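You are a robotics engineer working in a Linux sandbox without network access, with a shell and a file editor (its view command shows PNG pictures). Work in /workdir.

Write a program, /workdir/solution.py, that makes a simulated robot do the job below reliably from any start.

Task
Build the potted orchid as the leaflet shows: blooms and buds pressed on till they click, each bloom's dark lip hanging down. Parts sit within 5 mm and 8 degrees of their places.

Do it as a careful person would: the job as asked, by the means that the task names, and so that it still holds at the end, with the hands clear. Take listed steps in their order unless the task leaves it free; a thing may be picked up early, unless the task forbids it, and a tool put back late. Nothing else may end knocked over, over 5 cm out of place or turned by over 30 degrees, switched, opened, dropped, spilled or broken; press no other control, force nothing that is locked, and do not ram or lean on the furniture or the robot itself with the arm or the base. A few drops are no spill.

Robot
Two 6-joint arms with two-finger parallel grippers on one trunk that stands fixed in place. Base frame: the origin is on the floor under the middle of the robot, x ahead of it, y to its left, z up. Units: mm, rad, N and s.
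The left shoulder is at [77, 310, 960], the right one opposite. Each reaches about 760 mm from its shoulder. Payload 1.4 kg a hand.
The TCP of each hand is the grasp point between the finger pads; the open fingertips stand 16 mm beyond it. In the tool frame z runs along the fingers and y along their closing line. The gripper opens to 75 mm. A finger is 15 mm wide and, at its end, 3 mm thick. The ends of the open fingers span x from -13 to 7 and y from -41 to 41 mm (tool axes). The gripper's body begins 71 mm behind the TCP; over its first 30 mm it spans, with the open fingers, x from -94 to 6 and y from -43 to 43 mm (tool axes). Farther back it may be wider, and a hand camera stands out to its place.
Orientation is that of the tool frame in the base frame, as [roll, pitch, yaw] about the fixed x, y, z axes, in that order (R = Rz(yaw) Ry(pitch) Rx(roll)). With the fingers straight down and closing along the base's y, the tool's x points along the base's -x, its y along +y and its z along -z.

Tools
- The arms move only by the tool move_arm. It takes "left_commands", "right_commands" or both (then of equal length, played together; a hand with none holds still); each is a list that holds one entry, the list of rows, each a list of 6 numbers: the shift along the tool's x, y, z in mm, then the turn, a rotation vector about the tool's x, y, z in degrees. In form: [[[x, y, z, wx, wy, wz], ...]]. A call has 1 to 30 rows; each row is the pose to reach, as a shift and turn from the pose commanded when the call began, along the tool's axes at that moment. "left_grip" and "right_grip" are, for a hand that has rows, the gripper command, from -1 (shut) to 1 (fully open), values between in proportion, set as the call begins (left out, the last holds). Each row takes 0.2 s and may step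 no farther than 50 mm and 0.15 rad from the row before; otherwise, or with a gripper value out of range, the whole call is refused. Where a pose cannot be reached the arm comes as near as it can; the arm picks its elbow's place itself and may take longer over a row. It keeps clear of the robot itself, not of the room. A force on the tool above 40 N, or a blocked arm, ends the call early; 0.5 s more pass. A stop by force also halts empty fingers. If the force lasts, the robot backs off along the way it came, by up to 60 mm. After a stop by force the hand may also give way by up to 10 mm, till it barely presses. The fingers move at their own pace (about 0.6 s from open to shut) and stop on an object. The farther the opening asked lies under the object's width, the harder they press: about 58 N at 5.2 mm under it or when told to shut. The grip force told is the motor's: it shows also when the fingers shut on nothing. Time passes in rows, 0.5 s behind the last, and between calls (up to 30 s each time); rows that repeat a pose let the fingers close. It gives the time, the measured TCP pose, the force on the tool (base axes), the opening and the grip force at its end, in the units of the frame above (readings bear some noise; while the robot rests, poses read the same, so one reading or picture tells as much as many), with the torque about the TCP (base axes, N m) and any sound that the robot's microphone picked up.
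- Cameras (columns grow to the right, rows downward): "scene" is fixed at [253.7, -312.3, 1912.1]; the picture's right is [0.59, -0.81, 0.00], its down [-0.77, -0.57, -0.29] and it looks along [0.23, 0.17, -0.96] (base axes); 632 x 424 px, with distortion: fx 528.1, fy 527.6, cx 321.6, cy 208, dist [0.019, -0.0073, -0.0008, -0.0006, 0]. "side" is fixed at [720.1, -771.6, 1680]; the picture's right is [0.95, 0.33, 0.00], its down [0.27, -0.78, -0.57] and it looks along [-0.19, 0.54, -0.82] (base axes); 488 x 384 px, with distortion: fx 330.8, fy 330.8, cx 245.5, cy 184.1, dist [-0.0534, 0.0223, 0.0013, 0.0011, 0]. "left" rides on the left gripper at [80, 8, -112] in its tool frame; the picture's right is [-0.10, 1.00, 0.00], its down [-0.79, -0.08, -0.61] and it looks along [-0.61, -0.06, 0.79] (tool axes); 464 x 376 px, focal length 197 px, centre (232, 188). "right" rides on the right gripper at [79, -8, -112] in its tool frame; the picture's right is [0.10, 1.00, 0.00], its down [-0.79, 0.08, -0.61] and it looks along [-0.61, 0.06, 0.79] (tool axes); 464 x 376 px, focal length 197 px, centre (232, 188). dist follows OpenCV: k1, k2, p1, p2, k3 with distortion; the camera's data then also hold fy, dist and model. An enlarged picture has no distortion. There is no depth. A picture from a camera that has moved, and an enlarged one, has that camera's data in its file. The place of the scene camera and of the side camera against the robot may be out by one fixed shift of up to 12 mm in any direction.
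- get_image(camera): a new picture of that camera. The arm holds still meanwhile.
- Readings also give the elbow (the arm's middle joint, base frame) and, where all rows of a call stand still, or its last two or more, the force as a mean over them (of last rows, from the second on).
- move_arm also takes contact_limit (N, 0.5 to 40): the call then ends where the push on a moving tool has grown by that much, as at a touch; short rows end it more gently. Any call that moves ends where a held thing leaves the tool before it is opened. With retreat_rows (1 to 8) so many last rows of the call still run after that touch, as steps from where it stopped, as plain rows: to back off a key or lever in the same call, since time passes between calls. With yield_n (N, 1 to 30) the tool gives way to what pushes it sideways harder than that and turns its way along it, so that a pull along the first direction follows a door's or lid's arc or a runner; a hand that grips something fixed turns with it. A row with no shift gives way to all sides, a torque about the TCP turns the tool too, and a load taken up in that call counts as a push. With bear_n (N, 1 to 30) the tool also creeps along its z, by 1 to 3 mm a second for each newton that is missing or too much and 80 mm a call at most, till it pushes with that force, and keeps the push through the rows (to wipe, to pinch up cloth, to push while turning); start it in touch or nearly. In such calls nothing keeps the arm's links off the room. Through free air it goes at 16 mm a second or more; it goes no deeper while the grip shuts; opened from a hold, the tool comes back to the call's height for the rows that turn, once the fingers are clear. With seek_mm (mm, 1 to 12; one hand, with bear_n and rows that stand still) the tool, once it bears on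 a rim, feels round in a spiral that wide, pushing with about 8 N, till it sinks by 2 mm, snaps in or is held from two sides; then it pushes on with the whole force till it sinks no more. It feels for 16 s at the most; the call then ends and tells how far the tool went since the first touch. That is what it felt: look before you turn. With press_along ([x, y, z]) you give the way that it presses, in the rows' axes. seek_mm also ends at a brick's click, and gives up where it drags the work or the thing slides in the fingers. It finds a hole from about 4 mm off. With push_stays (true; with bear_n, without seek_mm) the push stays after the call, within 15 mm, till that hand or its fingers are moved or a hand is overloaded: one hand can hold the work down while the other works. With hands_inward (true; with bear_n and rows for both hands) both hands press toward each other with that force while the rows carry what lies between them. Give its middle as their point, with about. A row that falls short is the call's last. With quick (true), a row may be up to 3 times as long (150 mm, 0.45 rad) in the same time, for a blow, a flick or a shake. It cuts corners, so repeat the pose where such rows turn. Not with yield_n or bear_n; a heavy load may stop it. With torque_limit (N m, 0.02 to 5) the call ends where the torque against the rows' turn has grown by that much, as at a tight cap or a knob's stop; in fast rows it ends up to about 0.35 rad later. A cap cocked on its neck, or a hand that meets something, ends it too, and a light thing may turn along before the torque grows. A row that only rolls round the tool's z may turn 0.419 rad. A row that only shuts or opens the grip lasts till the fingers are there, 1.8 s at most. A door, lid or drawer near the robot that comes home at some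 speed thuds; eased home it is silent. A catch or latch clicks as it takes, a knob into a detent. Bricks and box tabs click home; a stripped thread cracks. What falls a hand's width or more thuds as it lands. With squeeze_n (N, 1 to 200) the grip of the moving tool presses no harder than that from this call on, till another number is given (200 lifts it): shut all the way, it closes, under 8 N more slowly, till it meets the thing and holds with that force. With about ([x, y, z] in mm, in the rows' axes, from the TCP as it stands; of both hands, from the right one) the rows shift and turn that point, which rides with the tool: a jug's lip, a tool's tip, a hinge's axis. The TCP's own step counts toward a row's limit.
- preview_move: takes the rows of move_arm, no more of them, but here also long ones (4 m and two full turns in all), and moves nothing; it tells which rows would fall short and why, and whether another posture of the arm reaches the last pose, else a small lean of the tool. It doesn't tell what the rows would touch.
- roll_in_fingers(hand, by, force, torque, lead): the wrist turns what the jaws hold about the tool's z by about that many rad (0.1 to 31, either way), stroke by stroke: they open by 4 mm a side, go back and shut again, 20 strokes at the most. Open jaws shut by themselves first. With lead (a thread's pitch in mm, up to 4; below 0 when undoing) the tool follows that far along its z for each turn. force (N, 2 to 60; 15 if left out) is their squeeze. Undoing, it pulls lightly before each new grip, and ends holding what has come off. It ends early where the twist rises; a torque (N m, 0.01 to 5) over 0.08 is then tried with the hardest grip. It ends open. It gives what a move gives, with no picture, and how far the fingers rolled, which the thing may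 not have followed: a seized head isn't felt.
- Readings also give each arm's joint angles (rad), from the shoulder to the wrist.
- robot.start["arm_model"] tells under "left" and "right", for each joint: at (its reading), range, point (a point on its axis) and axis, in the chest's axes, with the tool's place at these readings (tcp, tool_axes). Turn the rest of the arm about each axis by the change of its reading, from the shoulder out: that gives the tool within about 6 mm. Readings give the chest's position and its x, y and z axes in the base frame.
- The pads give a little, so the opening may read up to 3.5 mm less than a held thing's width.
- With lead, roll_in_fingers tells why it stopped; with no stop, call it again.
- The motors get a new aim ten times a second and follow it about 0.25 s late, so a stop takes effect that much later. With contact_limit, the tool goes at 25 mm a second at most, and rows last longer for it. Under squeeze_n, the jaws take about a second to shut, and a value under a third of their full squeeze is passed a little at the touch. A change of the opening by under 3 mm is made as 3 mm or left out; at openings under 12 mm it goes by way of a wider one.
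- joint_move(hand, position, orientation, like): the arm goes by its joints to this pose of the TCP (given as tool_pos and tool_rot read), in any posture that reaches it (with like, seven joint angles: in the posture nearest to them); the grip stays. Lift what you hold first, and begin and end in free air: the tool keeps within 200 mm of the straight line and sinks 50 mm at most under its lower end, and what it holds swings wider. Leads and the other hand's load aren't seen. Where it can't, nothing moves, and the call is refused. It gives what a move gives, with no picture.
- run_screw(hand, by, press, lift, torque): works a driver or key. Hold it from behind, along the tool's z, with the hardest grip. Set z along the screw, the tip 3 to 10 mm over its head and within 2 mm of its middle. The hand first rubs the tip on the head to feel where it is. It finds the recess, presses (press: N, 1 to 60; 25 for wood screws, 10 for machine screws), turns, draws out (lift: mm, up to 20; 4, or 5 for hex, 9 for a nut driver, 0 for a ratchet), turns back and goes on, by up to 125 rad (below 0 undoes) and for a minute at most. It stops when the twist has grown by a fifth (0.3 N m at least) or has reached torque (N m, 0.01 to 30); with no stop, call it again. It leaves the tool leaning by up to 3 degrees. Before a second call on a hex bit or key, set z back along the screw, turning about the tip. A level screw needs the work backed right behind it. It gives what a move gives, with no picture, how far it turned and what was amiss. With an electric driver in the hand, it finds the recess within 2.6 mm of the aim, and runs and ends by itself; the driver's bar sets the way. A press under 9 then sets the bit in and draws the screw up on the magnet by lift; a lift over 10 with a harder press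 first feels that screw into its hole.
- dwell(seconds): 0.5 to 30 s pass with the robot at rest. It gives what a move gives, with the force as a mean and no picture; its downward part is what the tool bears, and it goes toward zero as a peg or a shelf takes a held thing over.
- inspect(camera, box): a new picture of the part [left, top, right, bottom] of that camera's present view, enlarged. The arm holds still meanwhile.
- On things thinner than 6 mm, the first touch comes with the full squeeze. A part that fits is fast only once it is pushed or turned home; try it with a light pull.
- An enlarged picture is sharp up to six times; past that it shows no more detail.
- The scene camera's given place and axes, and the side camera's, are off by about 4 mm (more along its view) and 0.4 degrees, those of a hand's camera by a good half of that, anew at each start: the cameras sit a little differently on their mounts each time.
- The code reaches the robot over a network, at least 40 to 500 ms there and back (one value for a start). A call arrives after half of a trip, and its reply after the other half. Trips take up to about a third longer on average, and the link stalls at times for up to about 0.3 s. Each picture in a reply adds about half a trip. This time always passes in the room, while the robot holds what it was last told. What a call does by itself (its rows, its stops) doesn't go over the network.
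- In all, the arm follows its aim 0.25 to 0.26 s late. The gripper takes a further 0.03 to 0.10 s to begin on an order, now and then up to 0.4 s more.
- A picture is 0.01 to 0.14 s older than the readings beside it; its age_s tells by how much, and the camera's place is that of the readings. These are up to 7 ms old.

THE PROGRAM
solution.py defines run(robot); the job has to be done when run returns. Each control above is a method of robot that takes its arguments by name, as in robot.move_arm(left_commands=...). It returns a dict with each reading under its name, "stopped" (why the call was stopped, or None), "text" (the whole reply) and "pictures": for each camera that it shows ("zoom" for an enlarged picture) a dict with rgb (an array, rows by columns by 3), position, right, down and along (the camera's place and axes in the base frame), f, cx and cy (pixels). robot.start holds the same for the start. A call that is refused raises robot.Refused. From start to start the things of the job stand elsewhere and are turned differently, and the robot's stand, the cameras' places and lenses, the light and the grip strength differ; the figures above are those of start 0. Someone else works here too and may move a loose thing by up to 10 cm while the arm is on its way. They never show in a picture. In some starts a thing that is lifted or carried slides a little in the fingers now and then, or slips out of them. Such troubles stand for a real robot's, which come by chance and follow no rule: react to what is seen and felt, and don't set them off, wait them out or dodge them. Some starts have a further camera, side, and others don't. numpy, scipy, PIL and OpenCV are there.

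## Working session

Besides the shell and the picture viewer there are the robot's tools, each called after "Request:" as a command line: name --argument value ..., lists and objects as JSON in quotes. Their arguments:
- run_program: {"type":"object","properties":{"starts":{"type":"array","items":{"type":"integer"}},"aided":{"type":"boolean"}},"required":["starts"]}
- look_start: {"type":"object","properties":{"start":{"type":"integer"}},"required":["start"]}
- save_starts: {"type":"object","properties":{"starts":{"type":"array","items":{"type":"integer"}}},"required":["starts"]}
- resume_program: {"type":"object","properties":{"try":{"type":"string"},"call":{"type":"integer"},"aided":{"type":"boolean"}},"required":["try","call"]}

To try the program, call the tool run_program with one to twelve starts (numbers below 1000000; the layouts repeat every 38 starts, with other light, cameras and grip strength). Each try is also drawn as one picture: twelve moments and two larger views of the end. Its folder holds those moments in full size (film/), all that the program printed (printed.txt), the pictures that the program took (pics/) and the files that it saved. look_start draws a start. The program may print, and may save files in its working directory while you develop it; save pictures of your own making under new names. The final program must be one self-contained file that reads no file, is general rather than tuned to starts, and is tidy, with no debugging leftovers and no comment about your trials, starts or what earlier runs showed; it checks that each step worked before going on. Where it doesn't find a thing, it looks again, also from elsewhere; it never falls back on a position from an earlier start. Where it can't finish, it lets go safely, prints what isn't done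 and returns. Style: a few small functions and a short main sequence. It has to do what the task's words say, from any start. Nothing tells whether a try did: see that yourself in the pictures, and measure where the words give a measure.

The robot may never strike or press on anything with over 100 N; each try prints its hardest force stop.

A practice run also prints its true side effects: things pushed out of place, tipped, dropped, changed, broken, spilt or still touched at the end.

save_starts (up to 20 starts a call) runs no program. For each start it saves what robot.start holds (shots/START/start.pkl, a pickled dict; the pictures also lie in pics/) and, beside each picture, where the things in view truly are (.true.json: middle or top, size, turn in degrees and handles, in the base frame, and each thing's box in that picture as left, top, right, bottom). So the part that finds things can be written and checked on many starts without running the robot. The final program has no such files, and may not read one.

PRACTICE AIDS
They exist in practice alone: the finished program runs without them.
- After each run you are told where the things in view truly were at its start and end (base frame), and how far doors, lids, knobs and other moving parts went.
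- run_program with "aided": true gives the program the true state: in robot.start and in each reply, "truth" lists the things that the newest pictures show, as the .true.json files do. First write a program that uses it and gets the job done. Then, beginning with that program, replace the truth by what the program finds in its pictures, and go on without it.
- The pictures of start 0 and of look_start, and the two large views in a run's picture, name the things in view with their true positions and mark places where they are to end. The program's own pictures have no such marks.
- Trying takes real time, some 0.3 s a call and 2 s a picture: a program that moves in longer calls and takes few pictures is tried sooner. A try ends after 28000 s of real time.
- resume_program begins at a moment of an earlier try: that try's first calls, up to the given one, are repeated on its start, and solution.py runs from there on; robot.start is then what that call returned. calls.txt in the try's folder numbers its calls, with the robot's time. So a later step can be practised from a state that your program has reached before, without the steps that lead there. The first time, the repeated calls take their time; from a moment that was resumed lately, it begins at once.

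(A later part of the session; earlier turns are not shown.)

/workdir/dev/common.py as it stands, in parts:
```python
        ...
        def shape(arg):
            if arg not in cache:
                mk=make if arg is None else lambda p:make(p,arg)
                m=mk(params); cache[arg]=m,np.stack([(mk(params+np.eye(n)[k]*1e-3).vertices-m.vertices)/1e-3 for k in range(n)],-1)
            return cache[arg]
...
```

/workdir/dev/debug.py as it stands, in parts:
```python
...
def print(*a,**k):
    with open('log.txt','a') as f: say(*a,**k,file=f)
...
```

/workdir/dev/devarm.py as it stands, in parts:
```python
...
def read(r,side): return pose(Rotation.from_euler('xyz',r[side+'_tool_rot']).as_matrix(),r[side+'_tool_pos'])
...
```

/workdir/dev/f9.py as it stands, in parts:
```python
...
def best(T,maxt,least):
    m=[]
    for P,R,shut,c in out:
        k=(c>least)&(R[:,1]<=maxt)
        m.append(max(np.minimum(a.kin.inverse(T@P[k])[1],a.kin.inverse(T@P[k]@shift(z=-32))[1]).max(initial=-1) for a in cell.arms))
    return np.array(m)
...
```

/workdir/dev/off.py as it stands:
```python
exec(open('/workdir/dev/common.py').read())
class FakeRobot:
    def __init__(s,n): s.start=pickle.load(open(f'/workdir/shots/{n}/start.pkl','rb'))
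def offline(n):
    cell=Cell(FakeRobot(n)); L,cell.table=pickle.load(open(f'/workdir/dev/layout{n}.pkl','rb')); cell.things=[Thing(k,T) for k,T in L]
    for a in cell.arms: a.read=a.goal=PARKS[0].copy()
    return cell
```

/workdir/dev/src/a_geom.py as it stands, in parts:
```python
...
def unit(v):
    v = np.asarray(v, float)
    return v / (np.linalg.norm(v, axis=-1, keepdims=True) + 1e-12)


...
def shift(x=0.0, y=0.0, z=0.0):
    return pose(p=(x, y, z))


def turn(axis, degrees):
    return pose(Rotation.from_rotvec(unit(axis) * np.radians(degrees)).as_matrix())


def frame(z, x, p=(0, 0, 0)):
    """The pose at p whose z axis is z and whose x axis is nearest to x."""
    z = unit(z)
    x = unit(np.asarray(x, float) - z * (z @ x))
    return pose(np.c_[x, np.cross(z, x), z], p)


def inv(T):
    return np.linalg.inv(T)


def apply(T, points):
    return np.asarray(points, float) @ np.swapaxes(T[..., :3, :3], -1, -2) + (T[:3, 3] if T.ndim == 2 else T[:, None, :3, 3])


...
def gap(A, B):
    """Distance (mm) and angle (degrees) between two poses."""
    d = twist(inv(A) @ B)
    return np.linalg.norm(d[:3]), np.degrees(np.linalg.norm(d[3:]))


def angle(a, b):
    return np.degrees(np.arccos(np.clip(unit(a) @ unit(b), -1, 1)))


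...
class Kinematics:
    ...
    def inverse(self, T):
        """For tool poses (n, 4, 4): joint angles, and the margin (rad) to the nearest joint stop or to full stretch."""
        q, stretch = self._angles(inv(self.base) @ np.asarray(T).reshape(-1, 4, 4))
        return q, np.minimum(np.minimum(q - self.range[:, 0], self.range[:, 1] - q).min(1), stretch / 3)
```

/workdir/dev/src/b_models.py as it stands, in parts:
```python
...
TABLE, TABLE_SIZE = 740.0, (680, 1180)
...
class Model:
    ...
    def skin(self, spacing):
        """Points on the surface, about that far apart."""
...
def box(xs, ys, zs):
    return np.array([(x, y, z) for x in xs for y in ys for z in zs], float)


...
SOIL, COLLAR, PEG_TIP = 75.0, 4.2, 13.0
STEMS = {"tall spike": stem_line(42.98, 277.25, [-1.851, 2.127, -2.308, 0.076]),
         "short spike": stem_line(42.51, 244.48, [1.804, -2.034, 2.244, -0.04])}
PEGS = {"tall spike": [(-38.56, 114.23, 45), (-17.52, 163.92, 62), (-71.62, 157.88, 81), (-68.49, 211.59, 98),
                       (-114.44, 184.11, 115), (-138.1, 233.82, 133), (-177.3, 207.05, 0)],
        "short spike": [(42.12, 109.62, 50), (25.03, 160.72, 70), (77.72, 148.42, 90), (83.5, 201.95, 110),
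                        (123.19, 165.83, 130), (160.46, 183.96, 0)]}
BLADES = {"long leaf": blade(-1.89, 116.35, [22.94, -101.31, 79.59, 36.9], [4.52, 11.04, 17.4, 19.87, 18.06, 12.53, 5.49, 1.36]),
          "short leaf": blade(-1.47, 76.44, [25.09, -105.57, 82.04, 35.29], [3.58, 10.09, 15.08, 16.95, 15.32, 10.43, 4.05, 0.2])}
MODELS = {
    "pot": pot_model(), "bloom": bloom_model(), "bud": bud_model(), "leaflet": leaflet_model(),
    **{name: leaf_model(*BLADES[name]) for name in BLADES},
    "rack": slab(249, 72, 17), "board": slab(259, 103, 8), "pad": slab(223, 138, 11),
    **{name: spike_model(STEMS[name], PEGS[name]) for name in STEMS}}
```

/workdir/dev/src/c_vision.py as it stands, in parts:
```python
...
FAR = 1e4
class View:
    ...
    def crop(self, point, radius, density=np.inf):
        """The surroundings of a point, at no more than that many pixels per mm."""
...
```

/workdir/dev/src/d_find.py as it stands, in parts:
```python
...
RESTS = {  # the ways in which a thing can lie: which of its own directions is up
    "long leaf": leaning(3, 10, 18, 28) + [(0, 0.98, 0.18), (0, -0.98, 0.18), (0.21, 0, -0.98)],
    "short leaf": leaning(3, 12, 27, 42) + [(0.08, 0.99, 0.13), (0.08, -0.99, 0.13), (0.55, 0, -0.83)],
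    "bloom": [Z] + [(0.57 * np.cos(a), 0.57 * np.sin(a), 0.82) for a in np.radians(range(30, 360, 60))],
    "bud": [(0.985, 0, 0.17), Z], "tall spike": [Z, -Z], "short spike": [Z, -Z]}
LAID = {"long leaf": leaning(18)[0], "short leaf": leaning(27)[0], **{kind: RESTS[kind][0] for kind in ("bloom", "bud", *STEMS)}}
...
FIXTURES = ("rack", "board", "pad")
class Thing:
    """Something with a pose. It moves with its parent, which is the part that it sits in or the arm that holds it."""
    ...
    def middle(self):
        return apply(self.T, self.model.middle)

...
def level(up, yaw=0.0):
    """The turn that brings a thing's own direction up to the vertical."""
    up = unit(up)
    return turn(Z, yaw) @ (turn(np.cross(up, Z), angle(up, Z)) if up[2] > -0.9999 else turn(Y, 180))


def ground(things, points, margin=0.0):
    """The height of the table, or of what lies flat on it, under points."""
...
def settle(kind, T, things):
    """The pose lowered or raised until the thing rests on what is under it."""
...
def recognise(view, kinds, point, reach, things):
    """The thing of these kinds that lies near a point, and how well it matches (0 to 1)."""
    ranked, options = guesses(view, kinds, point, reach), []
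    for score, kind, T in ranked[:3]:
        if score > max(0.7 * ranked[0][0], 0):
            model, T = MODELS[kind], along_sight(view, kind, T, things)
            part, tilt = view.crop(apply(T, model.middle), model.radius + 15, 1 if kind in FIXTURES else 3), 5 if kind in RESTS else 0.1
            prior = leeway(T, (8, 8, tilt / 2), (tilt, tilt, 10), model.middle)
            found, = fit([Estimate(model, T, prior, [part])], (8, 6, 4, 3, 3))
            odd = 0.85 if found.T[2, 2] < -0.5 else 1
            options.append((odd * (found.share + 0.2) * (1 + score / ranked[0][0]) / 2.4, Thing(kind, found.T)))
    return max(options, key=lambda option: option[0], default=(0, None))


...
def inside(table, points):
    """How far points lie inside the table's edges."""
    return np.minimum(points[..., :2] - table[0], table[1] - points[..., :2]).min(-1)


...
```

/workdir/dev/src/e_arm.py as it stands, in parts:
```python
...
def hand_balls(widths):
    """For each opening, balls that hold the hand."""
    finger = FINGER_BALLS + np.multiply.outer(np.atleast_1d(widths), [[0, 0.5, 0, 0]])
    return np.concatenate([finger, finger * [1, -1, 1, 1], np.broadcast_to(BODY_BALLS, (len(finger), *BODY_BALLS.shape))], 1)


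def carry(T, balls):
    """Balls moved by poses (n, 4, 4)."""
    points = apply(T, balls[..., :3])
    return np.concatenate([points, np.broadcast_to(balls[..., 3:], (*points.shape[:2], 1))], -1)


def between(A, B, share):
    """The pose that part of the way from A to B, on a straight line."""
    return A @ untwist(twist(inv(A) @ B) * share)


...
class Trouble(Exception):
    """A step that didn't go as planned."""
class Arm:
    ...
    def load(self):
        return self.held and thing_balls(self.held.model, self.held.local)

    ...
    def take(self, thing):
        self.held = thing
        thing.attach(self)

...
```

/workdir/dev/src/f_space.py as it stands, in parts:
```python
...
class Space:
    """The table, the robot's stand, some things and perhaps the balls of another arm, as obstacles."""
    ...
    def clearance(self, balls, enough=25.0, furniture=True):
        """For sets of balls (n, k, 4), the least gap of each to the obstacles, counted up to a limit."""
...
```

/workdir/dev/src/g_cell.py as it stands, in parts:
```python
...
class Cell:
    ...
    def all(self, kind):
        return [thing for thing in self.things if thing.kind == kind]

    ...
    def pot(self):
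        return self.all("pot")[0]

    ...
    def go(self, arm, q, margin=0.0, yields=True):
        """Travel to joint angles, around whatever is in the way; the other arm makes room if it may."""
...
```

```bash
cd /workdir; cat > dev/src/h_plan.py <<'EOF'


# ---------------------------------------------------------------- where the parts belong

class Seat:
    """A part's pose in the part that takes it. It goes in by depth against that part's z; the hand may leave it short by slack."""

    def __init__(self, kind, base, T, depth, slack):
        self.kind, self.base, self.T, self.depth, self.slack = kind, base, T, depth, slack
        self.variants = np.array([T @ turn(Z, roll) for roll in range(0, 360, 20 if kind == "bud" else 360)])

    def offset(self, thing, base):
        """How far a thing is out of this seat: across (mm), along (mm) and in angle (degrees)."""
        T = inv(base.T) @ thing.T
        miss = T[:3, 3] - self.T[:3, 3]
        return np.hypot(*miss[:2]), miss[2], angle(T[:3, 2], Z) if self.kind == "bud" else gap(T, self.T)[1]


def leaflet_steps():
    """The seats in the leaflet's order: long leaves, short leaves, then each spike with its blooms and its bud."""
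    floor = shift(z=SOIL - SLOT_DEPTH)
    seats = [Seat(kind, "pot", floor @ turn(Z, heading) @ shift(out), SLOT_DEPTH, 14)
             for kind, heading, out in (("long leaf", 90, 34), ("long leaf", -90, 34), ("short leaf", 0, 28), ("short leaf", 180, 28))]
    for spike, y in ("tall spike", 14), ("short spike", -14):
        seats.append(Seat(spike, "pot", floor @ frame(-X, -Y, y * Y), SLOT_DEPTH, 3))
        seats += [Seat("bloom" if root else "bud", spike, shift(x, y, COLLAR), PEG_TIP - COLLAR, 4.2) for x, y, root in PEGS[spike]]
    return seats


SLOT_DEPTH = 35.0
SEATS = leaflet_steps()


def finished_plant(T):
    """The pot at T and all parts as they will sit in it."""
    parts = [Thing("pot", T)]
    for seat in SEATS:
        parts.append(Thing(seat.kind, seat.T, next(part for part in parts if part.kind == seat.base)))
    return parts


# ---------------------------------------------------------------- choosing grasps and places

BACK_OFF = 40.0  # mm from which the fingers come straight to a grasp
LIFT = 35.0 * Z
HOVER = 20.0  # mm short of its hole at which a part is first looked at
PINCH_ROOM = 18.0  # mm by which the fingers open wider than what they pinch
POT_ROOM = 14.0  # mm kept free beside the pot's way


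def grip_sites(kind):
    """Where the fingers can hold a thing: middle, closing direction, width, and how much less it is liked."""
    if kind == "bloom":
        return [((0, 0, 13.5), (np.cos(a), np.sin(a), 0), 44.5, 0) for a in np.radians(range(0, 180, 10))]
    if kind == "bud":
        rolled = [(np.sin(a), np.cos(a), 0) for a in np.radians([0, 15, -15, 30, -30])]
        return [((0, 0, z), y, width, cost + abs(y[0])) for y in rolled for z, width, cost in ((17, 15.4, 0), (7, 10, 0.3))]
    if "leaf" in kind:
        rib, normal, half = BLADES[kind]
        return ([((0, 0, 33), Y, 14, 0), ((0, 0, 31), X, 5, 0.3)] + [(rib[i], Y, 2 * half[i], 0.5) for i in (5, 6, 7)]
                + [(rib[i] + Y * side * (half[i] - 8), normal[i], 2.5, 0.4 + i / 20) for i in (3, 5, 7) for side in (1, -1)])
    stem, sites = STEMS[kind], [((0, 39, 0), X, 10, 0.5)]
    for i in range(8, 130, 6):
        across = np.cross(unit(stem[i + 1] - stem[i - 1]), Z)
        sites += [(stem[i], across * np.cos(a) + Z * np.sin(a), 6, abs(i - 45) / 60 + abs(a)) for a in np.radians([0, 20, -20, 40, -40])]
    return sites


class Grasps:
    """Tool poses in a thing's frame that hold it, with the fingers' width, their opening before and after, and a cost."""

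    def __init__(self, kind):
        rows = [(frame(y, X if abs(y[0]) < 0.9 else Z, c) @ turn(Z, a) @ turn(X, flip) @ shift(-1.5, 0, -depth), w, cost + (depth > 8) * 0.3)
                for c, y, w, cost in grip_sites(kind) for a in range(0, 360, 10) for flip in (90, -90) for depth in (11.5, 7)]
        T, width, cost = (np.array(v) for v in zip(*rows))
        tree, keep = cKDTree(MODELS[kind].skin(1.2)), np.arange(len(rows))
        for back, wider, least in (0, 1, -0.6), (0, 15, 2.5), (12, 15, 2.5), (25, 15, 2.5):
            balls = carry(T[keep] @ shift(z=-back), hand_balls(width[keep] + wider))
            clear = np.ones(len(keep), bool)
            for group in balls[0, :, 3] < 5, balls[0, :, 3] >= 5:
                part = balls[clear][:, group]
                clear[clear] = (tree.query(part[..., :3], distance_upper_bound=part[..., 3].max() + 3)[0] - part[..., 3]).min(1) > least
            keep = keep[clear]
        self.T, self.width, self.cost = T[keep], width[keep], cost[keep]
        self.opening, self.release = self.width + 15, np.maximum(self.width + 9, 14)
        if kind == "bloom":
            self.cost += np.arccos(-self.T[:, 2, 2].clip(-1, 1))


grasps_of = functools.lru_cache(None)(Grasps)


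class Station:
    """Poses, any of which will do, at which a hand takes or leaves a thing; the way out from there, and the obstacles."""

    def __init__(self, poses, away, space):
        self.poses, self.away, self.space = np.reshape(poses, (-1, 4, 4)), away, space

    def crowding(self, arm, poses, openings):
        """For tool poses there: a cost for lack of room, infinite where the hand can't come and go."""
        cost, left = np.zeros(len(poses)), np.arange(len(poses))
        for out, back, least in (0, 0, 0.3), (0, BACK_OFF, 4), (1, 0, 2), (0, 18, 1.5), (0.5, 0, 1):
            if len(left) and (self.away.any() or not out):
                room = self.space.room(arm, shift(*out * self.away) @ poses[left] @ shift(z=-back), openings[left], enough=least + 4)
                cost[left] += np.where(room > least, (least + 4 - room) / 8, np.inf)
                left = left[room > least]
        return cost


def seat_station(table, seat, plant):
    """Where a hand leaves a part in its seat, on a plant built so far."""
    base, short = next(part for part in plant if part.kind == seat.base), seat.slack / 2
    return Station(base.T @ shift(z=short) @ seat.variants, base.T[:3, 2] * (seat.depth - short + HOVER), Space(table, plant))


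def strain(arm, poses):
    """For tool poses: a cost for being near the end of the arm's reach, infinite beyond."""
    margin = arm.kin.inverse(poses)[1].reshape(poses.shape[:-2])
    return np.where(margin > 0.06, 4 * np.maximum(0.3 - margin, 0), np.inf)


def rank(arm, cost, stops, wanted=1):
    """Costs of options that each take the hand to some stops (station, tool poses, openings), the cheapest few at least."""
    cost = cost + sum(strain(arm, poses) for _, poses, _ in stops)
    order, total = np.argsort(cost, kind="stable")[:np.isfinite(cost).sum()], np.full(len(cost), np.inf)
    for i in range(0, len(order), 100):
        part = order[i:i + 100]
        if (total < cost[part[0]] + 0.4).sum() >= wanted:
            break
        total[part] = cost[part]
        for station, poses, openings in stops:
            part = part[np.isfinite(total[part])]
            total[part] += station.crowding(arm, poses[part], np.broadcast_to(openings, len(cost))[part])
    return total


def rank_grasps(arm, kind, start=None, goal=None, wanted=1):
    """For each grasp, the cost of taking a thing at one station and of leaving it at another; either may be left out."""
    grasps, n = grasps_of(kind), len(goal.poses) if goal else 1
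    k = np.tile(np.arange(len(grasps.T)), n)
    stops = [(start, start.poses @ grasps.T[k], grasps.opening[k])] if start else []
    stops += [(goal, (goal.poses[:, None] @ grasps.T).reshape(-1, 4, 4), grasps.release[k])] if goal else []
    return rank(arm, grasps.cost[k], stops, wanted).reshape(n, -1).min(0)


def cheapest(arms, costs):
    """Cost, arm and number of the best option, given a function that tells an arm's costs."""
    options = [(np.r_[costs(arm), np.inf], arm) for arm in arms]
    return min(((cost.min(), arm, cost.argmin()) for cost, arm in options), key=lambda option: option[0])


def best_grasp(cell, thing, goal, arms=None):
    start = Station(thing.T, LIFT * thing.loose, cell.space(without=[thing]))
    return cheapest(arms or cell.arms, lambda arm: rank_grasps(arm, thing.kind, start, goal))


def best_pose(cell, poses, cost, opening, space):
    """The arm and the one of some tool poses that suit best."""
    cost, arm, k = cheapest(cell.arms, lambda arm: rank(arm, cost, [(Station(poses, 0 * Z, space), poses, opening)]))
    if np.isinf(cost):
        raise Trouble("no hand gets to where it should press")
    return arm, poses[k]


def resting_places(cell, thing, shunned, rng):
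    """Poses in which a thing could be laid down clear of all else, of the boards and of some shunned points."""
    others = [t for t in cell.things if t is not thing and t.kind not in ("pad", "leaflet")]
    tree = cKDTree(np.concatenate([t.skin for t in others] + [shunned])[:, :2])
    paper = cKDTree(cell.all("leaflet")[0].skin)
    up, low, high = LAID[thing.kind], cell.table[0] + 40, (700, cell.table[1, 1] - 40)
    poses = np.array([shift(*rng.uniform(low, high), 0) @ level(up, rng.uniform(0, 360)) @ shift(*-thing.model.middle) for _ in range(6000)])
    points = apply(poses, thing.model.skin(9))
    points[..., 2] += TABLE - points[..., 2].min()
    free = inside(cell.table, points).min(1) > 25
    if "spike" not in thing.kind:
        free &= ground(cell.things, points, 6).max(1) == ground(cell.things, points, -6).min(1)
    free[free] = tree.query(points[free][..., :2], distance_upper_bound=20)[0].min(1) > 18
    free[free] = paper.query(points[free], distance_upper_bound=50)[0].min(1) > 45
    return np.array([settle(thing.kind, T, cell.things) for T in poses[free][:1200]]).reshape(-1, 4, 4)


def handiness(arm, places, kind, costs, rng):
    """For resting poses of one tilt: how well an arm gets there with some of the grasps that have a finite cost (0: not at all)."""
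    grasps, which = grasps_of(kind), np.flatnonzero(np.isfinite(costs))
    balls = carry(places[0] @ grasps.T[which], hand_balls(grasps.opening[which]))
    which = which[(balls[..., 2] - balls[..., 3]).min(1, initial=FAR) > apply(places[0], MODELS[kind].vertices)[:, 2].min() + 0.5]
    if not len(which):
        return np.zeros(len(places))
    which = which[np.argsort(costs[which] + rng.exponential(0.7, len(which)))[:70]]
    return np.exp(-costs[which] - 2 * strain(arm, places[:, None] @ grasps.T[which])).sum(1)


def find_stopover(cell, thing, goal, shunned=np.zeros((0, 3)), future=()):
    """A station to lay a thing down at, from which it can go on to a goal, or at least is easier to take. future: parts to come."""
    rng, kind = np.random.default_rng(cell.stopovers), thing.kind
    cell.stopovers += 1
    places = resting_places(cell, thing, np.concatenate([shunned] + [part.skin for part in future]), rng)
    if not len(places):
        raise Trouble(f"there is no room to lay down a {kind}")
    now, later = cell.space(without=[thing]), cell.space(without=[thing], more=future)
    start = Station(thing.T, LIFT, now)
    there = sum(handiness(arm, places, kind, rank_grasps(arm, kind, start, wanted=300), rng) for arm in cell.arms)
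    for aim in goal, None:
        costs = [rank_grasps(arm, kind, goal=aim, wanted=300) if aim else grasps_of(kind).cost for arm in cell.arms]
        score = np.minimum(there, 0.3) * np.sqrt(sum(handiness(arm, places, kind, cost, rng) for arm, cost in zip(cell.arms, costs)))
        for T in places[np.argsort(-score)[:min(15, (score > 0).sum())]]:
            stopover, onward = Station(T, LIFT, now), Station(T, LIFT, later)
            if all(cheapest(cell.arms, lambda arm: rank_grasps(arm, kind, a, b))[0] < np.inf for a, b in ((start, stopover), (onward, aim))):
                return stopover
    raise Trouble(f"no hand gets hold of a {kind}")


@functools.lru_cache(None)
def pinch_poses(kind):
    """Tool poses, in the frame of a bloom or bud on its peg, with a finger before it and one behind the peg; their costs and span."""
    top = MODELS[kind].vertices[:, 2].max() + 2
    rows = [(shift(z=top / 2 - 3.5) @ turn(Z, heading) @ turn(X, 90 + tilt) @ turn(Z, roll) @ shift(z=tilt / 20 - 11) @ turn(Z, flip) @ shift(-1.5),
             tilt / 12 + abs(roll) / 10) for heading in range(0, 360, 5) for tilt in (0, 7, 14) for roll in (0, -7, 7) for flip in (0, 180)]
    return *(np.array(v) for v in zip(*rows)), top + 7


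def clear_pinches(table, kind, T, rest):
    """The pinches of a part seated at T that keep the hand off the rest of the plant, and their costs."""
    poses, cost, span = pinch_poses(kind)
    poses, space = T @ poses, Space(table, rest)
    keep = np.flatnonzero(poses[:, 2, 2] < 0.2)
    for wider, back, least in (3, 0, -1), (PINCH_ROOM, 0, 1.5), (PINCH_ROOM, 16, 1.5), (PINCH_ROOM, 32, 2):
        keep = keep[space.clearance(carry(poses[keep] @ shift(z=-back), hand_balls(span + wider)), 3, False) > least] if len(keep) else keep
    return poses[keep], cost[keep]


def pot_path(start, end):
    """Poses on the pot's way to its place; the last stretch goes straight toward the robot."""
    before = shift(np.clip(start[0, 3] - end[0, 3], 0, 25)) @ end
    legs = [(A, B, int(max(np.array(gap(A, B)) / (5, 3))) + 1) for A, B in ((start, before), (before, end))]
    return np.array([between(A, B, (i + 1) / n) for A, B, n in legs for i in range(n)])


def pot_track(start, end):
    """Points that the pot's sides sweep over on its way."""
    sides = [apply(turn(Z, a), box([50.5], np.linspace(-50.5, 50.5, 15), [0])) for a in range(0, 360, 90)]
    return apply(pot_path(start, end), np.concatenate(sides)).reshape(-1, 3)


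def in_track(thing, track):
    return cKDTree(track[:, :2]).query(apply(thing.T, thing.model.skin(5))[:, :2], distance_upper_bound=POT_ROOM)[0].min() < POT_ROOM


def choose_pot_place(cell):
    """Where the pot can be dragged to so that the arms reach to pinch every peg, with few things in the way."""
    plant = finished_plant(shift(z=TABLE))
    pegs = [clear_pinches(cell.table, part.kind, part.T, plant[:i]) for i, part in enumerate(plant) if part.kind in ("bloom", "bud")]
    nearest = max([apply(rack.T, rack.model.vertices)[:, 0].max() for rack in cell.all("rack")] + [cell.table[0, 0] + 120]) + 58
    near = [t for t in cell.things if t.loose and np.linalg.norm(t.middle - cell.pot.middle) < 300 + t.model.radius]

    @functools.lru_cache(None)
    def reach(x, y, yaw):
        T = shift(x, y) @ turn(Z, yaw)
        return min(max((arm.kin.inverse(T @ poses)[1] - 0.03 * cost).max() for arm in cell.arms) for poses, cost in pegs)

    def merit(x, y, yaw):
        track = pot_track(cell.pot.T, shift(x, y, TABLE) @ turn(Z, yaw))
        if (ground(cell.things, track, 4) > TABLE).any():
            return -1
        effort = sum(0.02 + 0.04 * ("spike" in t.kind) for t in near if in_track(t, track)) + abs(y - cell.pot.T[1, 3]) / 1e4 + abs(yaw) / 1e3
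        return min(reach(x, y, yaw - 2.5), reach(x, y, yaw + 2.5), 0.2) - effort

    x, y, yaw = max(box(max(nearest, 430) + np.arange(0, 80, 18), range(-90, 50, 15), range(-10, 11, 5)), key=lambda place: merit(*place))
    return shift(x, y, TABLE) @ turn(Z, yaw)
EOF
cat > dev/f11.py <<'EOF'
"""Planner dry run: python dev/f11.py starts"""
exec(open('/workdir/dev/off.py').read())
def mv(cell,thing,goal,*a):
    t=time.time(); st=find_stopover(cell,thing,goal,*a); c,arm,k=best_grasp(cell,thing,st); g=grasps_of(thing.kind)
    print('    stopover',thing.kind,thing.middle,'up',thing.T[2,:3],arm.side,'cost %.1f w %.0f'%(c,g.width[k]),'->',apply(st.poses[0],thing.model.middle),'%.0fs'%(time.time()-t),flush=True); thing.T=st.poses[0]
for n in map(int,sys.argv[1:]):
    cell=offline(n); t0=time.time()
    if cell.pot.T[0,0]<0: cell.pot.T=cell.pot.T@turn(Z,180)
    place=choose_pot_place(cell); plant=finished_plant(place); track=pot_track(cell.pot.T,place); print('START',n,place[:2,3])
    for thing in [t for t in cell.things if t.loose]:
        last=max(i for i,s in enumerate(SEATS) if s.kind==thing.kind); future=plant[:last+1]
        later=Station(thing.T,LIFT,cell.space(without=[thing,cell.pot],more=future))
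        if in_track(thing,track) or np.isinf(cheapest(cell.arms,lambda arm:rank_grasps(arm,thing.kind,later))[0]):
            print('   clear',in_track(thing,track))
            try: mv(cell,thing,seat_station(cell.table,SEATS[last],future),track,future)
            except Trouble as e: print('   TROUBLE',e,thing.kind,thing.middle)
    cell.pot.T=place
    for seat in SEATS:
        t=time.time(); goal=seat_station(cell.table,seat,[x for x in cell.things if x.parent or x.kind=='pot'])
        try:
          for _ in range(4):
            opts=[(*best_grasp(cell,x,goal),x) for x in cell.all(seat.kind) if x.loose]
            c,arm,k,thing=min(opts,key=lambda o:o[0])
            if c<np.inf: break
            mv(cell,thing,goal)
        except Trouble as e: print('   TROUBLE',e)
        g=grasps_of(seat.kind); print('  ',seat.kind,thing.middle,'up',thing.T[2,:3],arm.side,'cost %.1f w %.0f'%(c,g.width[k]),'z',g.T[k][:3,2],'%.0fs'%(time.time()-t),sum(o[0]<np.inf for o in opts),len(opts),flush=True)
        thing.parent=cell.all(seat.base)[0]; thing.local=seat.T
    print('time',time.time()-t0)
EOF
(timeout 560 python dev/f11.py 0 1 > /tmp/a.txt 2>&1 &  timeout 560 python dev/f11.py 3 7 > /tmp/b.txt 2>&1; wait); cat /tmp/a.txt /tmp/b.txt
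```

```text
START 0 [524.42 -90.  ]
   clear False
    stopover bloom [ 519.25 -245.32  749.86] up [-0.01 -0.01  1.  ] right cost 0.6 w 44 -> [ 404.76 -524.54  749.91] 4s
   clear False
    stopover bloom [ 658.6  -160.35  749.85] up [ 0.   -0.01  1.  ] right cost 1.0 w 44 -> [ 402.63 -598.19  749.91] 4s
   clear False
   TROUBLE no hand gets hold of a short spike short spike [ 748.5  -424.61  758.45]
   clear True
    stopover long leaf [471.56 -90.07 767.59] up [-0.07 -0.01  1.  ] right cost 1.2 w 39 -> [ 574.33 -234.35  749.39] 2s
   clear True
    stopover short leaf [487.17 -24.81 759.02] up [-0.17  0.    0.99] right cost 0.0 w 14 -> [ 571.6  -448.88  749.2 ] 2s
   clear True
    stopover short leaf [ 451.9  -157.19  768.02] up [-0.07 -0.01  1.  ] right cost 1.3 w 33 -> [ 546.84 -532.74  749.2 ] 1s
   long leaf [471.78  44.39 767.56] up [-0.08 -0.01  1.  ] right cost 0.7 w 38 z [ 0.77  0.   -0.64] 0s 1 2
   long leaf [ 574.33 -234.35  749.39] up [-0.31  0.    0.95] right cost 0.6 w 39 z [-0.5   0.   -0.87] 0s 1 1
    stopover short leaf [ 571.6  -448.88  749.2 ] up [-0.45  0.    0.89] right cost 1.0 w 14 -> [ 551.7  -347.32  749.2 ] 1s
   short leaf [ 551.7  -347.32  749.2 ] up [-0.45  0.    0.89] right cost 0.7 w 33 z [ 0.77  0.   -0.64] 1s 1 2
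   short leaf [ 546.84 -532.74  749.2 ] up [-0.45  0.    0.89] right cost 0.5 w 33 z [-0.34  0.   -0.94] 0s 1 1
   TROUBLE no hand gets hold of a tall spike
   tall spike [619.28 238.57 758.85] up [ 0.01 -0.02  1.  ] left cost inf w 10 z [0. 1. 0.] 1s 0 1
   bloom [374.63 256.02 749.86] up [ 0.   -0.01  1.  ] left cost 0.0 w 44 z [ 0. -0. -1.] 4s 11 11
   bloom [ 432.5  -375.98  757.86] up [-0.  0.  1.] right cost 0.0 w 44 z [ 0. -0. -1.] 5s 10 10
   bloom [ 404.76 -524.54  749.91] up [0. 0. 1.] right cost 0.0 w 44 z [ 0.  0. -1.] 5s 9 9
   bloom [447.1  455.76 749.87] up [-0.01 -0.01  1.  ] left cost 0.0 w 44 z [ 0. -0. -1.] 3s 8 8
   bloom [ 402.63 -598.19  749.91] up [0. 0. 1.] right cost 0.0 w 44 z [ 0.  0. -1.] 3s 7 7
   bloom [519.62 184.73 757.9 ] up [ 0.01 -0.    1.  ] left cost 0.0 w 44 z [ 0.  0. -1.] 2s 6 6
   bud [385.17 151.08 747.21] up [ 0.98 -0.    0.18] left cost 0.5 w 15 z [-0.94  0.   -0.34] 1s 2 2
   TROUBLE no hand gets hold of a short spike
   short spike [ 748.5  -424.61  758.45] up [-0.01 -0.01  1.  ] left cost inf w 10 z [0. 1. 0.] 2s 0 1
   bloom [517.9  257.09 757.93] up [ 0.   -0.01  1.  ] left cost 0.2 w 44 z [ 0.  0. -1.] 1s 5 5
   bloom [439.9  127.49 757.94] up [ 0.   -0.01  1.  ] left cost 0.3 w 44 z [ 0.  0. -1.] 1s 4 4
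   bloom [521.46 111.28 757.91] up [ 0.   -0.01  1.  ] left cost 0.7 w 44 z [ 0.64  0.   -0.77] 1s 3 3
   bloom [ 469.46 -590.08  749.82] up [-0.01  0.    1.  ] right cost 0.4 w 44 z [ 0.15 -0.09 -0.98] 1s 2 2
   bloom [ 400.05 -323.95  749.84] up [ 0.01 -0.01  1.  ] right cost 1.3 w 44 z [-0.  0. -1.] 0s 1 1
   bud [ 490.1  -514.41  747.17] up [ 0.99 -0.    0.17] right cost 0.5 w 15 z [-0.87  0.   -0.5 ] 0s 1 1
time 72.11061501502991
START 1 [522.79 -90.  ]
   clear False
   TROUBLE no hand gets hold of a bloom bloom [693.06 -38.69 749.94]
   clear True
    stopover long leaf [471.67 -32.21 767.6 ] up [-0.05 -0.01  1.  ] right cost 0.6 w 38 -> [ 439.92 -494.55  749.39] 1s
   clear True
    stopover short leaf [ 539.41 -103.01  749.23] up [-0.46  0.01  0.89] right cost 1.2 w 14 -> [ 548.15 -401.81  749.2 ] 1s
   clear True
    stopover short leaf [511.23  25.49 749.2 ] up [-0.46  0.01  0.89] left cost 1.2 w 14 -> [414.62 470.55 749.2 ] 1s
   long leaf [372.07 -36.31 749.42] up [-0.31 -0.    0.95] right cost 0.6 w 38 z [ 0.77  0.   -0.64] 0s 2 2
   long leaf [ 439.92 -494.55  749.39] up [-0.31  0.    0.95] right cost 0.5 w 38 z [-0.5   0.   -0.87] 0s 1 1
   short leaf [ 548.15 -401.81  749.2 ] up [-0.45  0.    0.89] right cost 0.9 w 34 z [ 0.64  0.   -0.77] 0s 2 2
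   short leaf [414.62 470.55 749.2 ] up [-0.45  0.    0.89] left cost 1.1 w 34 z [-0.5   0.   -0.87] 0s 1 1
   TROUBLE no hand gets hold of a tall spike
   tall spike [711.05 308.14 758.99] up [-0. -0.  1.] left cost inf w 10 z [0. 1. 0.] 1s 0 1
   bloom [435.92 239.57 757.94] up [-0.01 -0.01  1.  ] left cost 0.0 w 44 z [ 0. -0. -1.] 4s 10 11
   bloom [509.31 243.91 757.92] up [-0. -0.  1.] left cost 0.0 w 44 z [ 0. -0. -1.] 4s 9 10
   bloom [362.95 306.98 749.95] up [-0.01 -0.01  1.  ] left cost 0.0 w 44 z [ 0.  0. -1.] 4s 8 9
   bloom [371.47 191.63 749.92] up [ 0. -0.  1.] left cost 0.0 w 44 z [ 0.  0. -1.] 3s 7 8
   bloom [513.27 170.43 757.92] up [-0.01 -0.01  1.  ] left cost 0.2 w 44 z [ 0.  0. -1.] 3s 6 7
   bloom [489.64 517.62 749.91] up [ 0.   -0.01  1.  ] left cost 0.1 w 44 z [ 0.  0. -1.] 2s 5 6
   bud [458.98 358.41 755.2 ] up [0.99 0.   0.17] left cost 0.4 w 15 z [-0.98  0.   -0.17] 0s 1 2
   TROUBLE no hand gets hold of a short spike
   short spike [ 625.48 -284.79  759.4 ] up [0.03 0.   1.  ] left cost inf w 10 z [0. 1. 0.] 3s 0 1
   bloom [ 370.78 -391.77  749.92] up [-0.   -0.01  1.  ] right cost 0.3 w 44 z [ 0.13 -0.11 -0.98] 1s 4 5
   bloom [ 393.96 -292.19  749.9 ] up [ 0. -0.  1.] right cost 0.9 w 44 z [ 0. -0. -1.] 1s 3 4
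   bloom [ 384.87 -182.63  750.76] up [-0.5  -0.26  0.82] left cost 1.1 w 44 z [-0.17 -0.03 -0.98] 0s 2 3
   bloom [ 578.48 -499.13  749.91] up [-0.01 -0.01  1.  ] right cost 1.0 w 44 z [-0.49 -0.09 -0.87] 0s 1 2
   TROUBLE no hand gets hold of a bloom
   bloom [693.06 -38.69 749.94] up [ 0.   -0.01  1.  ] left cost inf w 44 z [0. 1. 0.] 4s 0 1
   bud [ 504.12 -512.73  747.2 ] up [ 0.99 -0.    0.17] right cost 0.5 w 15 z [-0.87  0.   -0.5 ] 0s 1 1
time 49.510090827941895
START 3 [507.5 -90. ]
   clear False
    stopover bloom [672.74  43.38 749.93] up [-0.   -0.01  1.  ] left cost 1.9 w 44 -> [406.   471.4  749.91] 5s
   clear True
    stopover long leaf [425.17 -88.1  749.62] up [-0.18 -0.01  0.98] right cost 0.5 w 38 -> [ 386.25 -524.7   749.39] 2s
   clear False
    stopover short leaf [496.21  30.92 749.1 ] up [-0.46 -0.01  0.89] left cost 0.0 w 14 -> [371.09 116.98 749.2 ] 1s
   long leaf [316.92 -99.15 749.41] up [-0.3  -0.01  0.95] right cost 0.5 w 38 z [ 0.77  0.   -0.64] 0s 2 2
   long leaf [ 386.25 -524.7   749.39] up [-0.31  0.    0.95] right cost 0.5 w 38 z [-0.17  0.   -0.98] 0s 1 1
   short leaf [ 404.73 -150.04  768.01] up [-0.03  0.01  1.  ] right cost 0.5 w 33 z [ 0.94  0.   -0.34] 0s 2 2
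   short leaf [371.09 116.98 749.2 ] up [-0.45  0.    0.89] right cost 1.0 w 34 z [ 0.  0. -1.] 0s 1 1
   TROUBLE no hand gets hold of a tall spike
   tall spike [567.48 250.18 758.58] up [ 0.   -0.03  1.  ] left cost inf w 10 z [0. 1. 0.] 1s 0 1
   bloom [468.03 328.81 757.92] up [ 0.   -0.01  1.  ] left cost 0.0 w 44 z [ 0. -0. -1.] 3s 11 11
   bloom [394.9  182.19 757.98] up [ 0.   -0.01  1.  ] left cost 0.0 w 44 z [ 0. -0. -1.] 4s 10 10
   bloom [ 385.33 -284.    757.89] up [ 0.   -0.01  1.  ] right cost 0.0 w 44 z [ 0.  0. -1.] 4s 9 9
   bloom [380.35 377.43 757.95] up [-0.01 -0.02  1.  ] left cost 0.0 w 44 z [ 0. -0. -1.] 3s 8 8
   bloom [406.   471.4  749.91] up [0. 0. 1.] left cost 0.0 w 44 z [ 0.  0. -1.] 3s 6 7
   bloom [323.21 214.26 749.88] up [-0. -0.  1.] left cost 0.0 w 44 z [ 0. -0. -1.] 2s 6 6
   bud [398.7  233.06 755.22] up [0.99 0.   0.17] left cost 0.6 w 15 z [-0.64  0.   -0.77] 0s 2 2
   TROUBLE no hand gets hold of a short spike
   short spike [ 565.46 -327.19  758.97] up [ 0.02 -0.02  1.  ] left cost inf w 10 z [0. 1. 0.] 3s 0 1
   bloom [ 422.06 -580.04  749.9 ] up [ 0.   -0.01  1.  ] right cost 0.2 w 44 z [ 0.03 -0.17 -0.98] 1s 5 5
   bloom [ 328.85 -478.26  749.9 ] up [ 0.01 -0.02  1.  ] right cost 0.2 w 44 z [ 0.11 -0.13 -0.98] 1s 4 4
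   bloom [ 507.27 -566.4   749.92] up [-0.   -0.01  1.  ] right cost 1.3 w 44 z [-0.75 -0.13 -0.64] 0s 1 3
   bloom [ 458.77 -288.1   757.94] up [ 0.   -0.02  1.  ] right cost 0.5 w 44 z [-0.16 -0.06 -0.98] 0s 1 2
    stopover bloom [578.03  37.75 749.97] up [-0.   -0.01  1.  ] left cost 1.7 w 44 -> [340.91 187.81 749.91] 5s
   bloom [340.91 187.81 749.91] up [0. 0. 1.] left cost 0.1 w 44 z [ 0.  0. -1.] 5s 1 1
   bud [ 334.21 -383.7   747.19] up [ 0.98 -0.    0.18] right cost 0.4 w 15 z [-0.94  0.   -0.34] 0s 1 1
time 63.752439975738525
START 7 [504.89 -90.  ]
   clear True
    stopover bloom [ 465.28 -108.55  749.93] up [ 0.01 -0.01  1.  ] right cost 0.6 w 44 -> [412.77 128.86 749.91] 5s
   clear False
    stopover bloom [487.02   1.08 749.97] up [-0.   -0.02  1.  ] left cost 0.5 w 44 -> [323.33 225.68 749.91] 5s
   long leaf [277.92  40.19 749.33] up [-0.32 -0.    0.95] right cost 0.5 w 38 z [ 0.77  0.   -0.64] 0s 2 2
   long leaf [379.27 -40.02 767.69] up [-0.06 -0.    1.  ] right cost 0.5 w 38 z [ 0.  0. -1.] 0s 1 1
   short leaf [373.19  51.38 759.2 ] up [-0.18  0.    0.98] right cost 0.6 w 34 z [ 0.64  0.   -0.77] 0s 1 2
   short leaf [534.26 115.75 749.13] up [-0.47  0.    0.88] left cost 1.3 w 33 z [-0.5   0.   -0.87] 0s 1 1
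   TROUBLE no hand gets hold of a tall spike
   tall spike [602.61 333.99 758.99] up [0. 0. 1.] left cost inf w 10 z [0. 1. 0.] 1s 0 1
   bloom [262.71 331.9  749.93] up [ 0.01 -0.01  1.  ] left cost 0.0 w 44 z [ 0. -0. -1.] 4s 11 11
   bloom [ 333.5  -249.19  757.99] up [0.01 0.   1.  ] right cost 0.0 w 44 z [ 0. -0. -1.] 4s 10 10
   bloom [ 308.23 -531.42  749.95] up [-0.   -0.01  1.  ] right cost 0.0 w 44 z [ 0.  0. -1.] 5s 9 9
   bloom [ 300.09 -419.9   749.96] up [ 0.   -0.01  1.  ] right cost 0.0 w 44 z [ 0. -0. -1.] 3s 8 8
   bloom [418.86 261.35 749.98] up [ 0. -0.  1.] left cost 0.0 w 44 z [ 0.  0. -1.] 4s 7 7
   bloom [ 278.57 -190.14  749.95] up [-0. -0.  1.] right cost 0.0 w 44 z [ 0. -0. -1.] 2s 6 6
   bud [333.11 318.39 747.17] up [ 0.99 -0.    0.17] left cost 0.4 w 15 z [-0.98  0.   -0.17] 2s 2 2
   short spike [ 453.55 -409.81  759.1 ] up [-0.09  0.04  1.  ] right cost 0.5 w 6 z [-0.07 -0.16 -0.98] 0s 1 1
   bloom [376.59 531.71 749.9 ] up [ 0.   -0.01  1.  ] left cost 0.0 w 44 z [ 0. -0. -1.] 3s 5 5
   bloom [417.6  334.78 749.98] up [-0.01 -0.01  1.  ] left cost 0.0 w 44 z [ 0. -0. -1.] 3s 4 4
   bloom [323.33 225.68 749.91] up [0. 0. 1.] left cost 0.0 w 44 z [-0.  0. -1.] 1s 3 3
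   bloom [412.77 128.86 749.91] up [0. 0. 1.] left cost 0.2 w 44 z [ 0.15 -0.09 -0.98] 1s 2 2
   bloom [319.86 168.56 750.79] up [ 0.51 -0.26  0.82] left cost 0.8 w 44 z [ 0.  0. -1.] 0s 1 1
   bud [269.87 -69.89 747.17] up [0.99 0.   0.17] right cost 0.4 w 15 z [-0.94  0.   -0.34] 1s 1 1
time 57.865052938461304
```

```bash
cd /workdir; cat > dev/f12.py <<'EOF'
exec(open('/workdir/dev/off.py').read())
places={0:(524,-90),1:(523,-90),2:(474,-15),3:(507,-90),4:(468,-15),6:(498,-60),7:(505,-90),8:(488,-45),9:(484,-90),10:(466,-15)}
for n,p in places.items():
    cell=offline(n); plant=finished_plant(shift(*p,TABLE))
    for kind in STEMS:
        i=[s.kind for s in SEATS].index(kind); goal=seat_station(cell.table,SEATS[i],plant[:i+1]); thing=cell.all(kind)[0]; g=grasps_of(kind)
        start=Station(thing.T,LIFT,cell.space(without=[thing,cell.pot])); s=''
        for arm in cell.arms:
            a=rank_grasps(arm,kind,start,wanted=9999); b=rank_grasps(arm,kind,goal=goal,wanted=9999); r=np.isfinite(strain(arm,thing.T@g.T))&(g.T[:,2,2]<-0.6)
            s+=' | %s reach %d start %d goal %d both %d'%(arm.side,r.sum(),np.isfinite(a).sum(),np.isfinite(b).sum(),np.isfinite(a+b).sum())
        print(n,kind,thing.T[:3,3],thing.middle[:2],s,flush=True)
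EOF
time python dev/f12.py
```

```text
0 tall spike [604.44  90.68 756.45] [619.28 238.57]  | left reach 158 start 11 goal 183 both 0 | right reach 0 start 0 goal 157 both 0
0 short spike [ 693.83 -543.47  755.08] [ 748.5  -424.61]  | left reach 0 start 0 goal 75 both 0 | right reach 184 start 0 goal 101 both 0
1 tall spike [631.55 182.64 753.88] [711.05 308.14]  | left reach 60 start 11 goal 183 both 0 | right reach 0 start 0 goal 157 both 0
1 short spike [ 599.28 -156.78  751.87] [ 625.48 -284.79]  | left reach 0 start 0 goal 74 both 0 | right reach 166 start 5 goal 101 both 0
2 tall spike [629.29 185.14 754.57] [628.57 333.71]  | left reach 164 start 14 goal 260 both 0 | right reach 0 start 0 goal 154 both 0
2 short spike [ 431.87 -241.45  754.16] [ 513.4 -343.7]  | left reach 3 start 0 goal 82 both 0 | right reach 339 start 12 goal 129 both 0
3 tall spike [554.32 102.12 756.98] [567.48 250.18]  | left reach 254 start 36 goal 188 both 0 | right reach 3 start 0 goal 154 both 0
3 short spike [ 554.34 -196.87  754.43] [ 565.46 -327.19]  | left reach 0 start 0 goal 74 both 0 | right reach 263 start 40 goal 98 both 0
4 tall spike [596.46 351.65 746.28] [729.99 416.93]  | left reach 88 start 0 goal 261 both 0 | right reach 0 start 0 goal 156 both 0
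4 short spike [517.19 -95.54 754.8 ] [ 563.39 -217.91]  | left reach 25 start 15 goal 81 both 0 | right reach 241 start 51 goal 134 both 0
6 tall spike [564.75 104.04 753.35] [578.11 251.95]  | left reach 234 start 21 goal 216 both 0 | right reach 1 start 0 goal 151 both 0
6 short spike [ 675.76 -450.86  761.38] [ 570.17 -373.55]  | left reach 0 start 0 goal 74 both 0 | right reach 269 start 124 goal 103 both 29
7 tall spike [579.07 187.3  754.02] [602.61 333.99]  | left reach 200 start 24 goal 189 both 0 | right reach 0 start 0 goal 153 both 0
7 short spike [ 532.56 -305.49  757.79] [ 453.55 -409.81]  | left reach 0 start 0 goal 75 both 0 | right reach 526 start 153 goal 98 both 29
8 tall spike [554.58 217.93 762.68] [645.96 335.1 ]  | left reach 145 start 33 goal 247 both 0 | right reach 0 start 0 goal 147 both 0
8 short spike [ 585.34 -220.4   753.95] [ 577.43 -350.94]  | left reach 0 start 0 goal 78 both 0 | right reach 256 start 38 goal 103 both 0
9 tall spike [476.9  120.06 755.  ] [461.36 267.85]  | left reach 503 start 99 goal 191 both 5 | right reach 40 start 7 goal 143 both 0
9 short spike [ 448.   -286.03  753.5 ] [ 542.34 -376.56]  | left reach 0 start 0 goal 74 both 0 | right reach 321 start 12 goal 96 both 0
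10 tall spike [660.1  282.05 756.47] [629.63 427.51]  | left reach 128 start 71 goal 262 both 0 | right reach 0 start 0 goal 155 both 0
10 short spike [ 429.36 -102.86  753.87] [ 477.62 -224.39]  | left reach 95 start 21 goal 82 both 0 | right reach 450 start 73 goal 135 both 4
real	0m28.873s
user	0m26.831s
sys	0m0.568s
```

```bash
cd /workdir; python - <<'EOF'
p='dev/src/h_plan.py'; s=open(p).read()
s=s.replace("for out, back, least in (0, 0, 0.3), (0, BACK_OFF, 4), (1, 0, 2), (0, 18, 1.5), (0.5, 0, 1):","for out, back, least in (0, 0, -2.6), (0, BACK_OFF, 4), (1, 0, 2), (0, 4, 0), (0, 18, 1.5), (0.5, 0, 1):")
open(p,'w').write(s)
p='dev/src/d_find.py'; s=open(p).read()
s=s.replace("part, tilt = view.crop(apply(T, model.middle), model.radius + 15, 1 if kind in FIXTURES else 3), 5 if kind in RESTS else 0.1","part = view.crop(apply(T, model.middle), model.radius + 15, 1 if kind in FIXTURES else 3)\n            tilt = 5 if kind in RESTS and kind not in STEMS else 0.1")
open(p,'w').write(s)
p='dev/off.py'; s=open(p).read()
s=s.replace("    for a in cell.arms:","""    for t in cell.things:
        if t.kind in STEMS:
            m=t.middle; R=frame(Z,t.T[:3,0]); t.T=settle(t.kind,shift(*m)@R@shift(*-t.model.middle),cell.things)
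    for a in cell.arms:""")
open(p,'w').write(s)
EOF
time python dev/f12.py
```

```text
0 tall spike [604.48  90.74 754.05] [619.28 238.57]  | left reach 160 start 18 goal 186 both 0 | right reach 0 start 0 goal 159 both 0
0 short spike [ 693.86 -543.43  754.05] [ 748.5  -424.61]  | left reach 0 start 0 goal 76 both 0 | right reach 185 start 0 goal 102 both 0
1 tall spike [631.56 182.63 754.05] [711.05 308.14]  | left reach 62 start 19 goal 186 both 0 | right reach 0 start 0 goal 159 both 0
1 short spike [ 599.38 -156.64  754.05] [ 625.48 -284.79]  | left reach 0 start 0 goal 75 both 0 | right reach 172 start 20 goal 102 both 0
2 tall spike [629.28 185.15 754.05] [628.57 333.71]  | left reach 161 start 25 goal 268 both 0 | right reach 0 start 0 goal 155 both 0
2 short spike [ 431.92 -241.41  754.05] [ 513.4 -343.7]  | left reach 3 start 0 goal 84 both 0 | right reach 345 start 65 goal 130 both 2
3 tall spike [554.38 102.19 754.05] [567.48 250.18]  | left reach 257 start 47 goal 191 both 5 | right reach 5 start 0 goal 156 both 0
3 short spike [ 554.44 -196.87  754.05] [ 565.46 -327.19]  | left reach 0 start 0 goal 75 both 0 | right reach 279 start 73 goal 99 both 1
4 tall spike [596.55 351.63 743.05] [729.99 416.93]  | left reach 93 start 0 goal 269 both 0 | right reach 0 start 0 goal 158 both 0
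4 short spike [517.32 -95.51 754.05] [ 563.39 -217.91]  | left reach 27 start 19 goal 83 both 0 | right reach 259 start 82 goal 135 both 0
6 tall spike [564.89 103.98 754.05] [578.11 251.95]  | left reach 243 start 48 goal 219 both 2 | right reach 2 start 0 goal 153 both 0
6 short spike [ 675.77 -450.7   754.05] [ 570.17 -373.55]  | left reach 0 start 0 goal 75 both 0 | right reach 255 start 81 goal 104 both 34
7 tall spike [579.04 187.31 754.05] [602.61 333.99]  | left reach 195 start 36 goal 192 both 0 | right reach 0 start 0 goal 155 both 0
7 short spike [ 532.09 -305.25  754.05] [ 453.55 -409.81]  | left reach 0 start 0 goal 76 both 0 | right reach 510 start 142 goal 99 both 22
8 tall spike [554.69 217.88 754.05] [645.96 335.1 ]  | left reach 151 start 23 goal 251 both 0 | right reach 0 start 0 goal 149 both 0
8 short spike [ 585.43 -220.4   754.05] [ 577.43 -350.94]  | left reach 0 start 0 goal 80 both 0 | right reach 257 start 59 goal 104 both 1
9 tall spike [476.86 120.09 754.05] [461.36 267.85]  | left reach 503 start 199 goal 194 both 24 | right reach 40 start 10 goal 145 both 0
9 short spike [ 448.02 -285.97  754.05] [ 542.34 -376.56]  | left reach 0 start 0 goal 74 both 0 | right reach 324 start 55 goal 97 both 0
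10 tall spike [660.06 282.09 754.05] [629.63 427.51]  | left reach 121 start 32 goal 270 both 0 | right reach 0 start 0 goal 157 both 0
10 short spike [ 429.36 -102.84  754.05] [ 477.62 -224.39]  | left reach 94 start 35 goal 84 both 0 | right reach 449 start 174 goal 136 both 17
real	0m32.312s
user	0m30.314s
sys	0m0.647s
```

```bash
cd /workdir; python - <<'EOF'
import json,glob,numpy as np
for n in range(20):
    seen={}
    for f in glob.glob(f'shots/{n}/pics/*.true.json'):
        for x in json.load(open(f))['things']: seen[(x['name'],tuple(x['centre']))]=x
    rows=[]
    for x in seen.values():
        c=x['centre']; r=np.hypot(c[0]-60,abs(c[1])-300)
        if r>590 and 'pot' not in x['name'] and 'leaflet' not in x['name']: rows.append((x['name'].replace('orchid ','').replace(' flower',''),c[:2],int(r)))
    print(n,len(seen),rows)
EOF
```

```text
0 16 [('short spike', [757.0, -422.0], 707), ('bloom', [665.0, -155.0], 622)]
1 16 [('tall spike', [716.0, 307.0], 656), ('bloom', [699.0, -40.0], 689)]
2 16 []
3 16 [('bloom', [679.0, 40.0], 671)]
4 16 [('long leaf', [644.0, -50.0], 635), ('tall spike', [738.0, 417.0], 688)]
5 16 []
6 16 []
7 16 []
8 16 [('tall spike', [655.0, 320.0], 595)]
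9 16 []
10 16 []
11 16 [('tall spike', [661.0, 352.0], 603)]
12 16 []
13 16 []
14 16 [('short spike', [703.0, -487.0], 669), ('bloom', [651.0, 47.0], 642)]
15 16 [('short spike', [691.0, -236.0], 634), ('bloom', [661.0, -42.0], 654)]
16 16 []
17 16 []
18 16 []
19 16 []
```

```bash
cd /workdir; ls runs/021_start5/film runs/022_start5/film; python - <<'EOF'
from PIL import Image
import glob
f=sorted(glob.glob('runs/021_start5/film/*'))
for x in f: print(x,Image.open(x).size)
im=Image.open(f[2]); w,h=im.size
im.crop((int(w*.25),int(h*.15),int(w*.8),int(h*.75))).resize((int(w*.55*3),int(h*.6*3)),Image.LANCZOS).save('/tmp/m.png')
EOF
```

```text
runs/021_start5/film:
00_445s.png
01_445s.png
02_488s.png
03_488s.png
04_488s.png
05_488s.png
06_516s.png
07_516s.png
08_516s.png
09_516s.png
10_537s.png
11_537s.png

runs/022_start5/film:
00_214s.png
01_214s.png
02_227s.png
03_227s.png
04_239s.png
05_239s.png
06_254s.png
07_254s.png
08_271s.png
09_271s.png
10_276s.png
11_276s.png
runs/021_start5/film/00_445s.png (640, 400)
runs/021_start5/film/01_445s.png (640, 400)
runs/021_start5/film/02_488s.png (640, 400)
runs/021_start5/film/03_488s.png (640, 400)
runs/021_start5/film/04_488s.png (640, 400)
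runs/021_start5/film/05_488s.png (640, 400)
runs/021_start5/film/06_516s.png (640, 400)
runs/021_start5/film/07_516s.png (640, 400)
runs/021_start5/film/08_516s.png (640, 400)
runs/021_start5/film/09_516s.png (640, 400)
runs/021_start5/film/10_537s.png (640, 400)
runs/021_start5/film/11_537s.png (640, 400)
```

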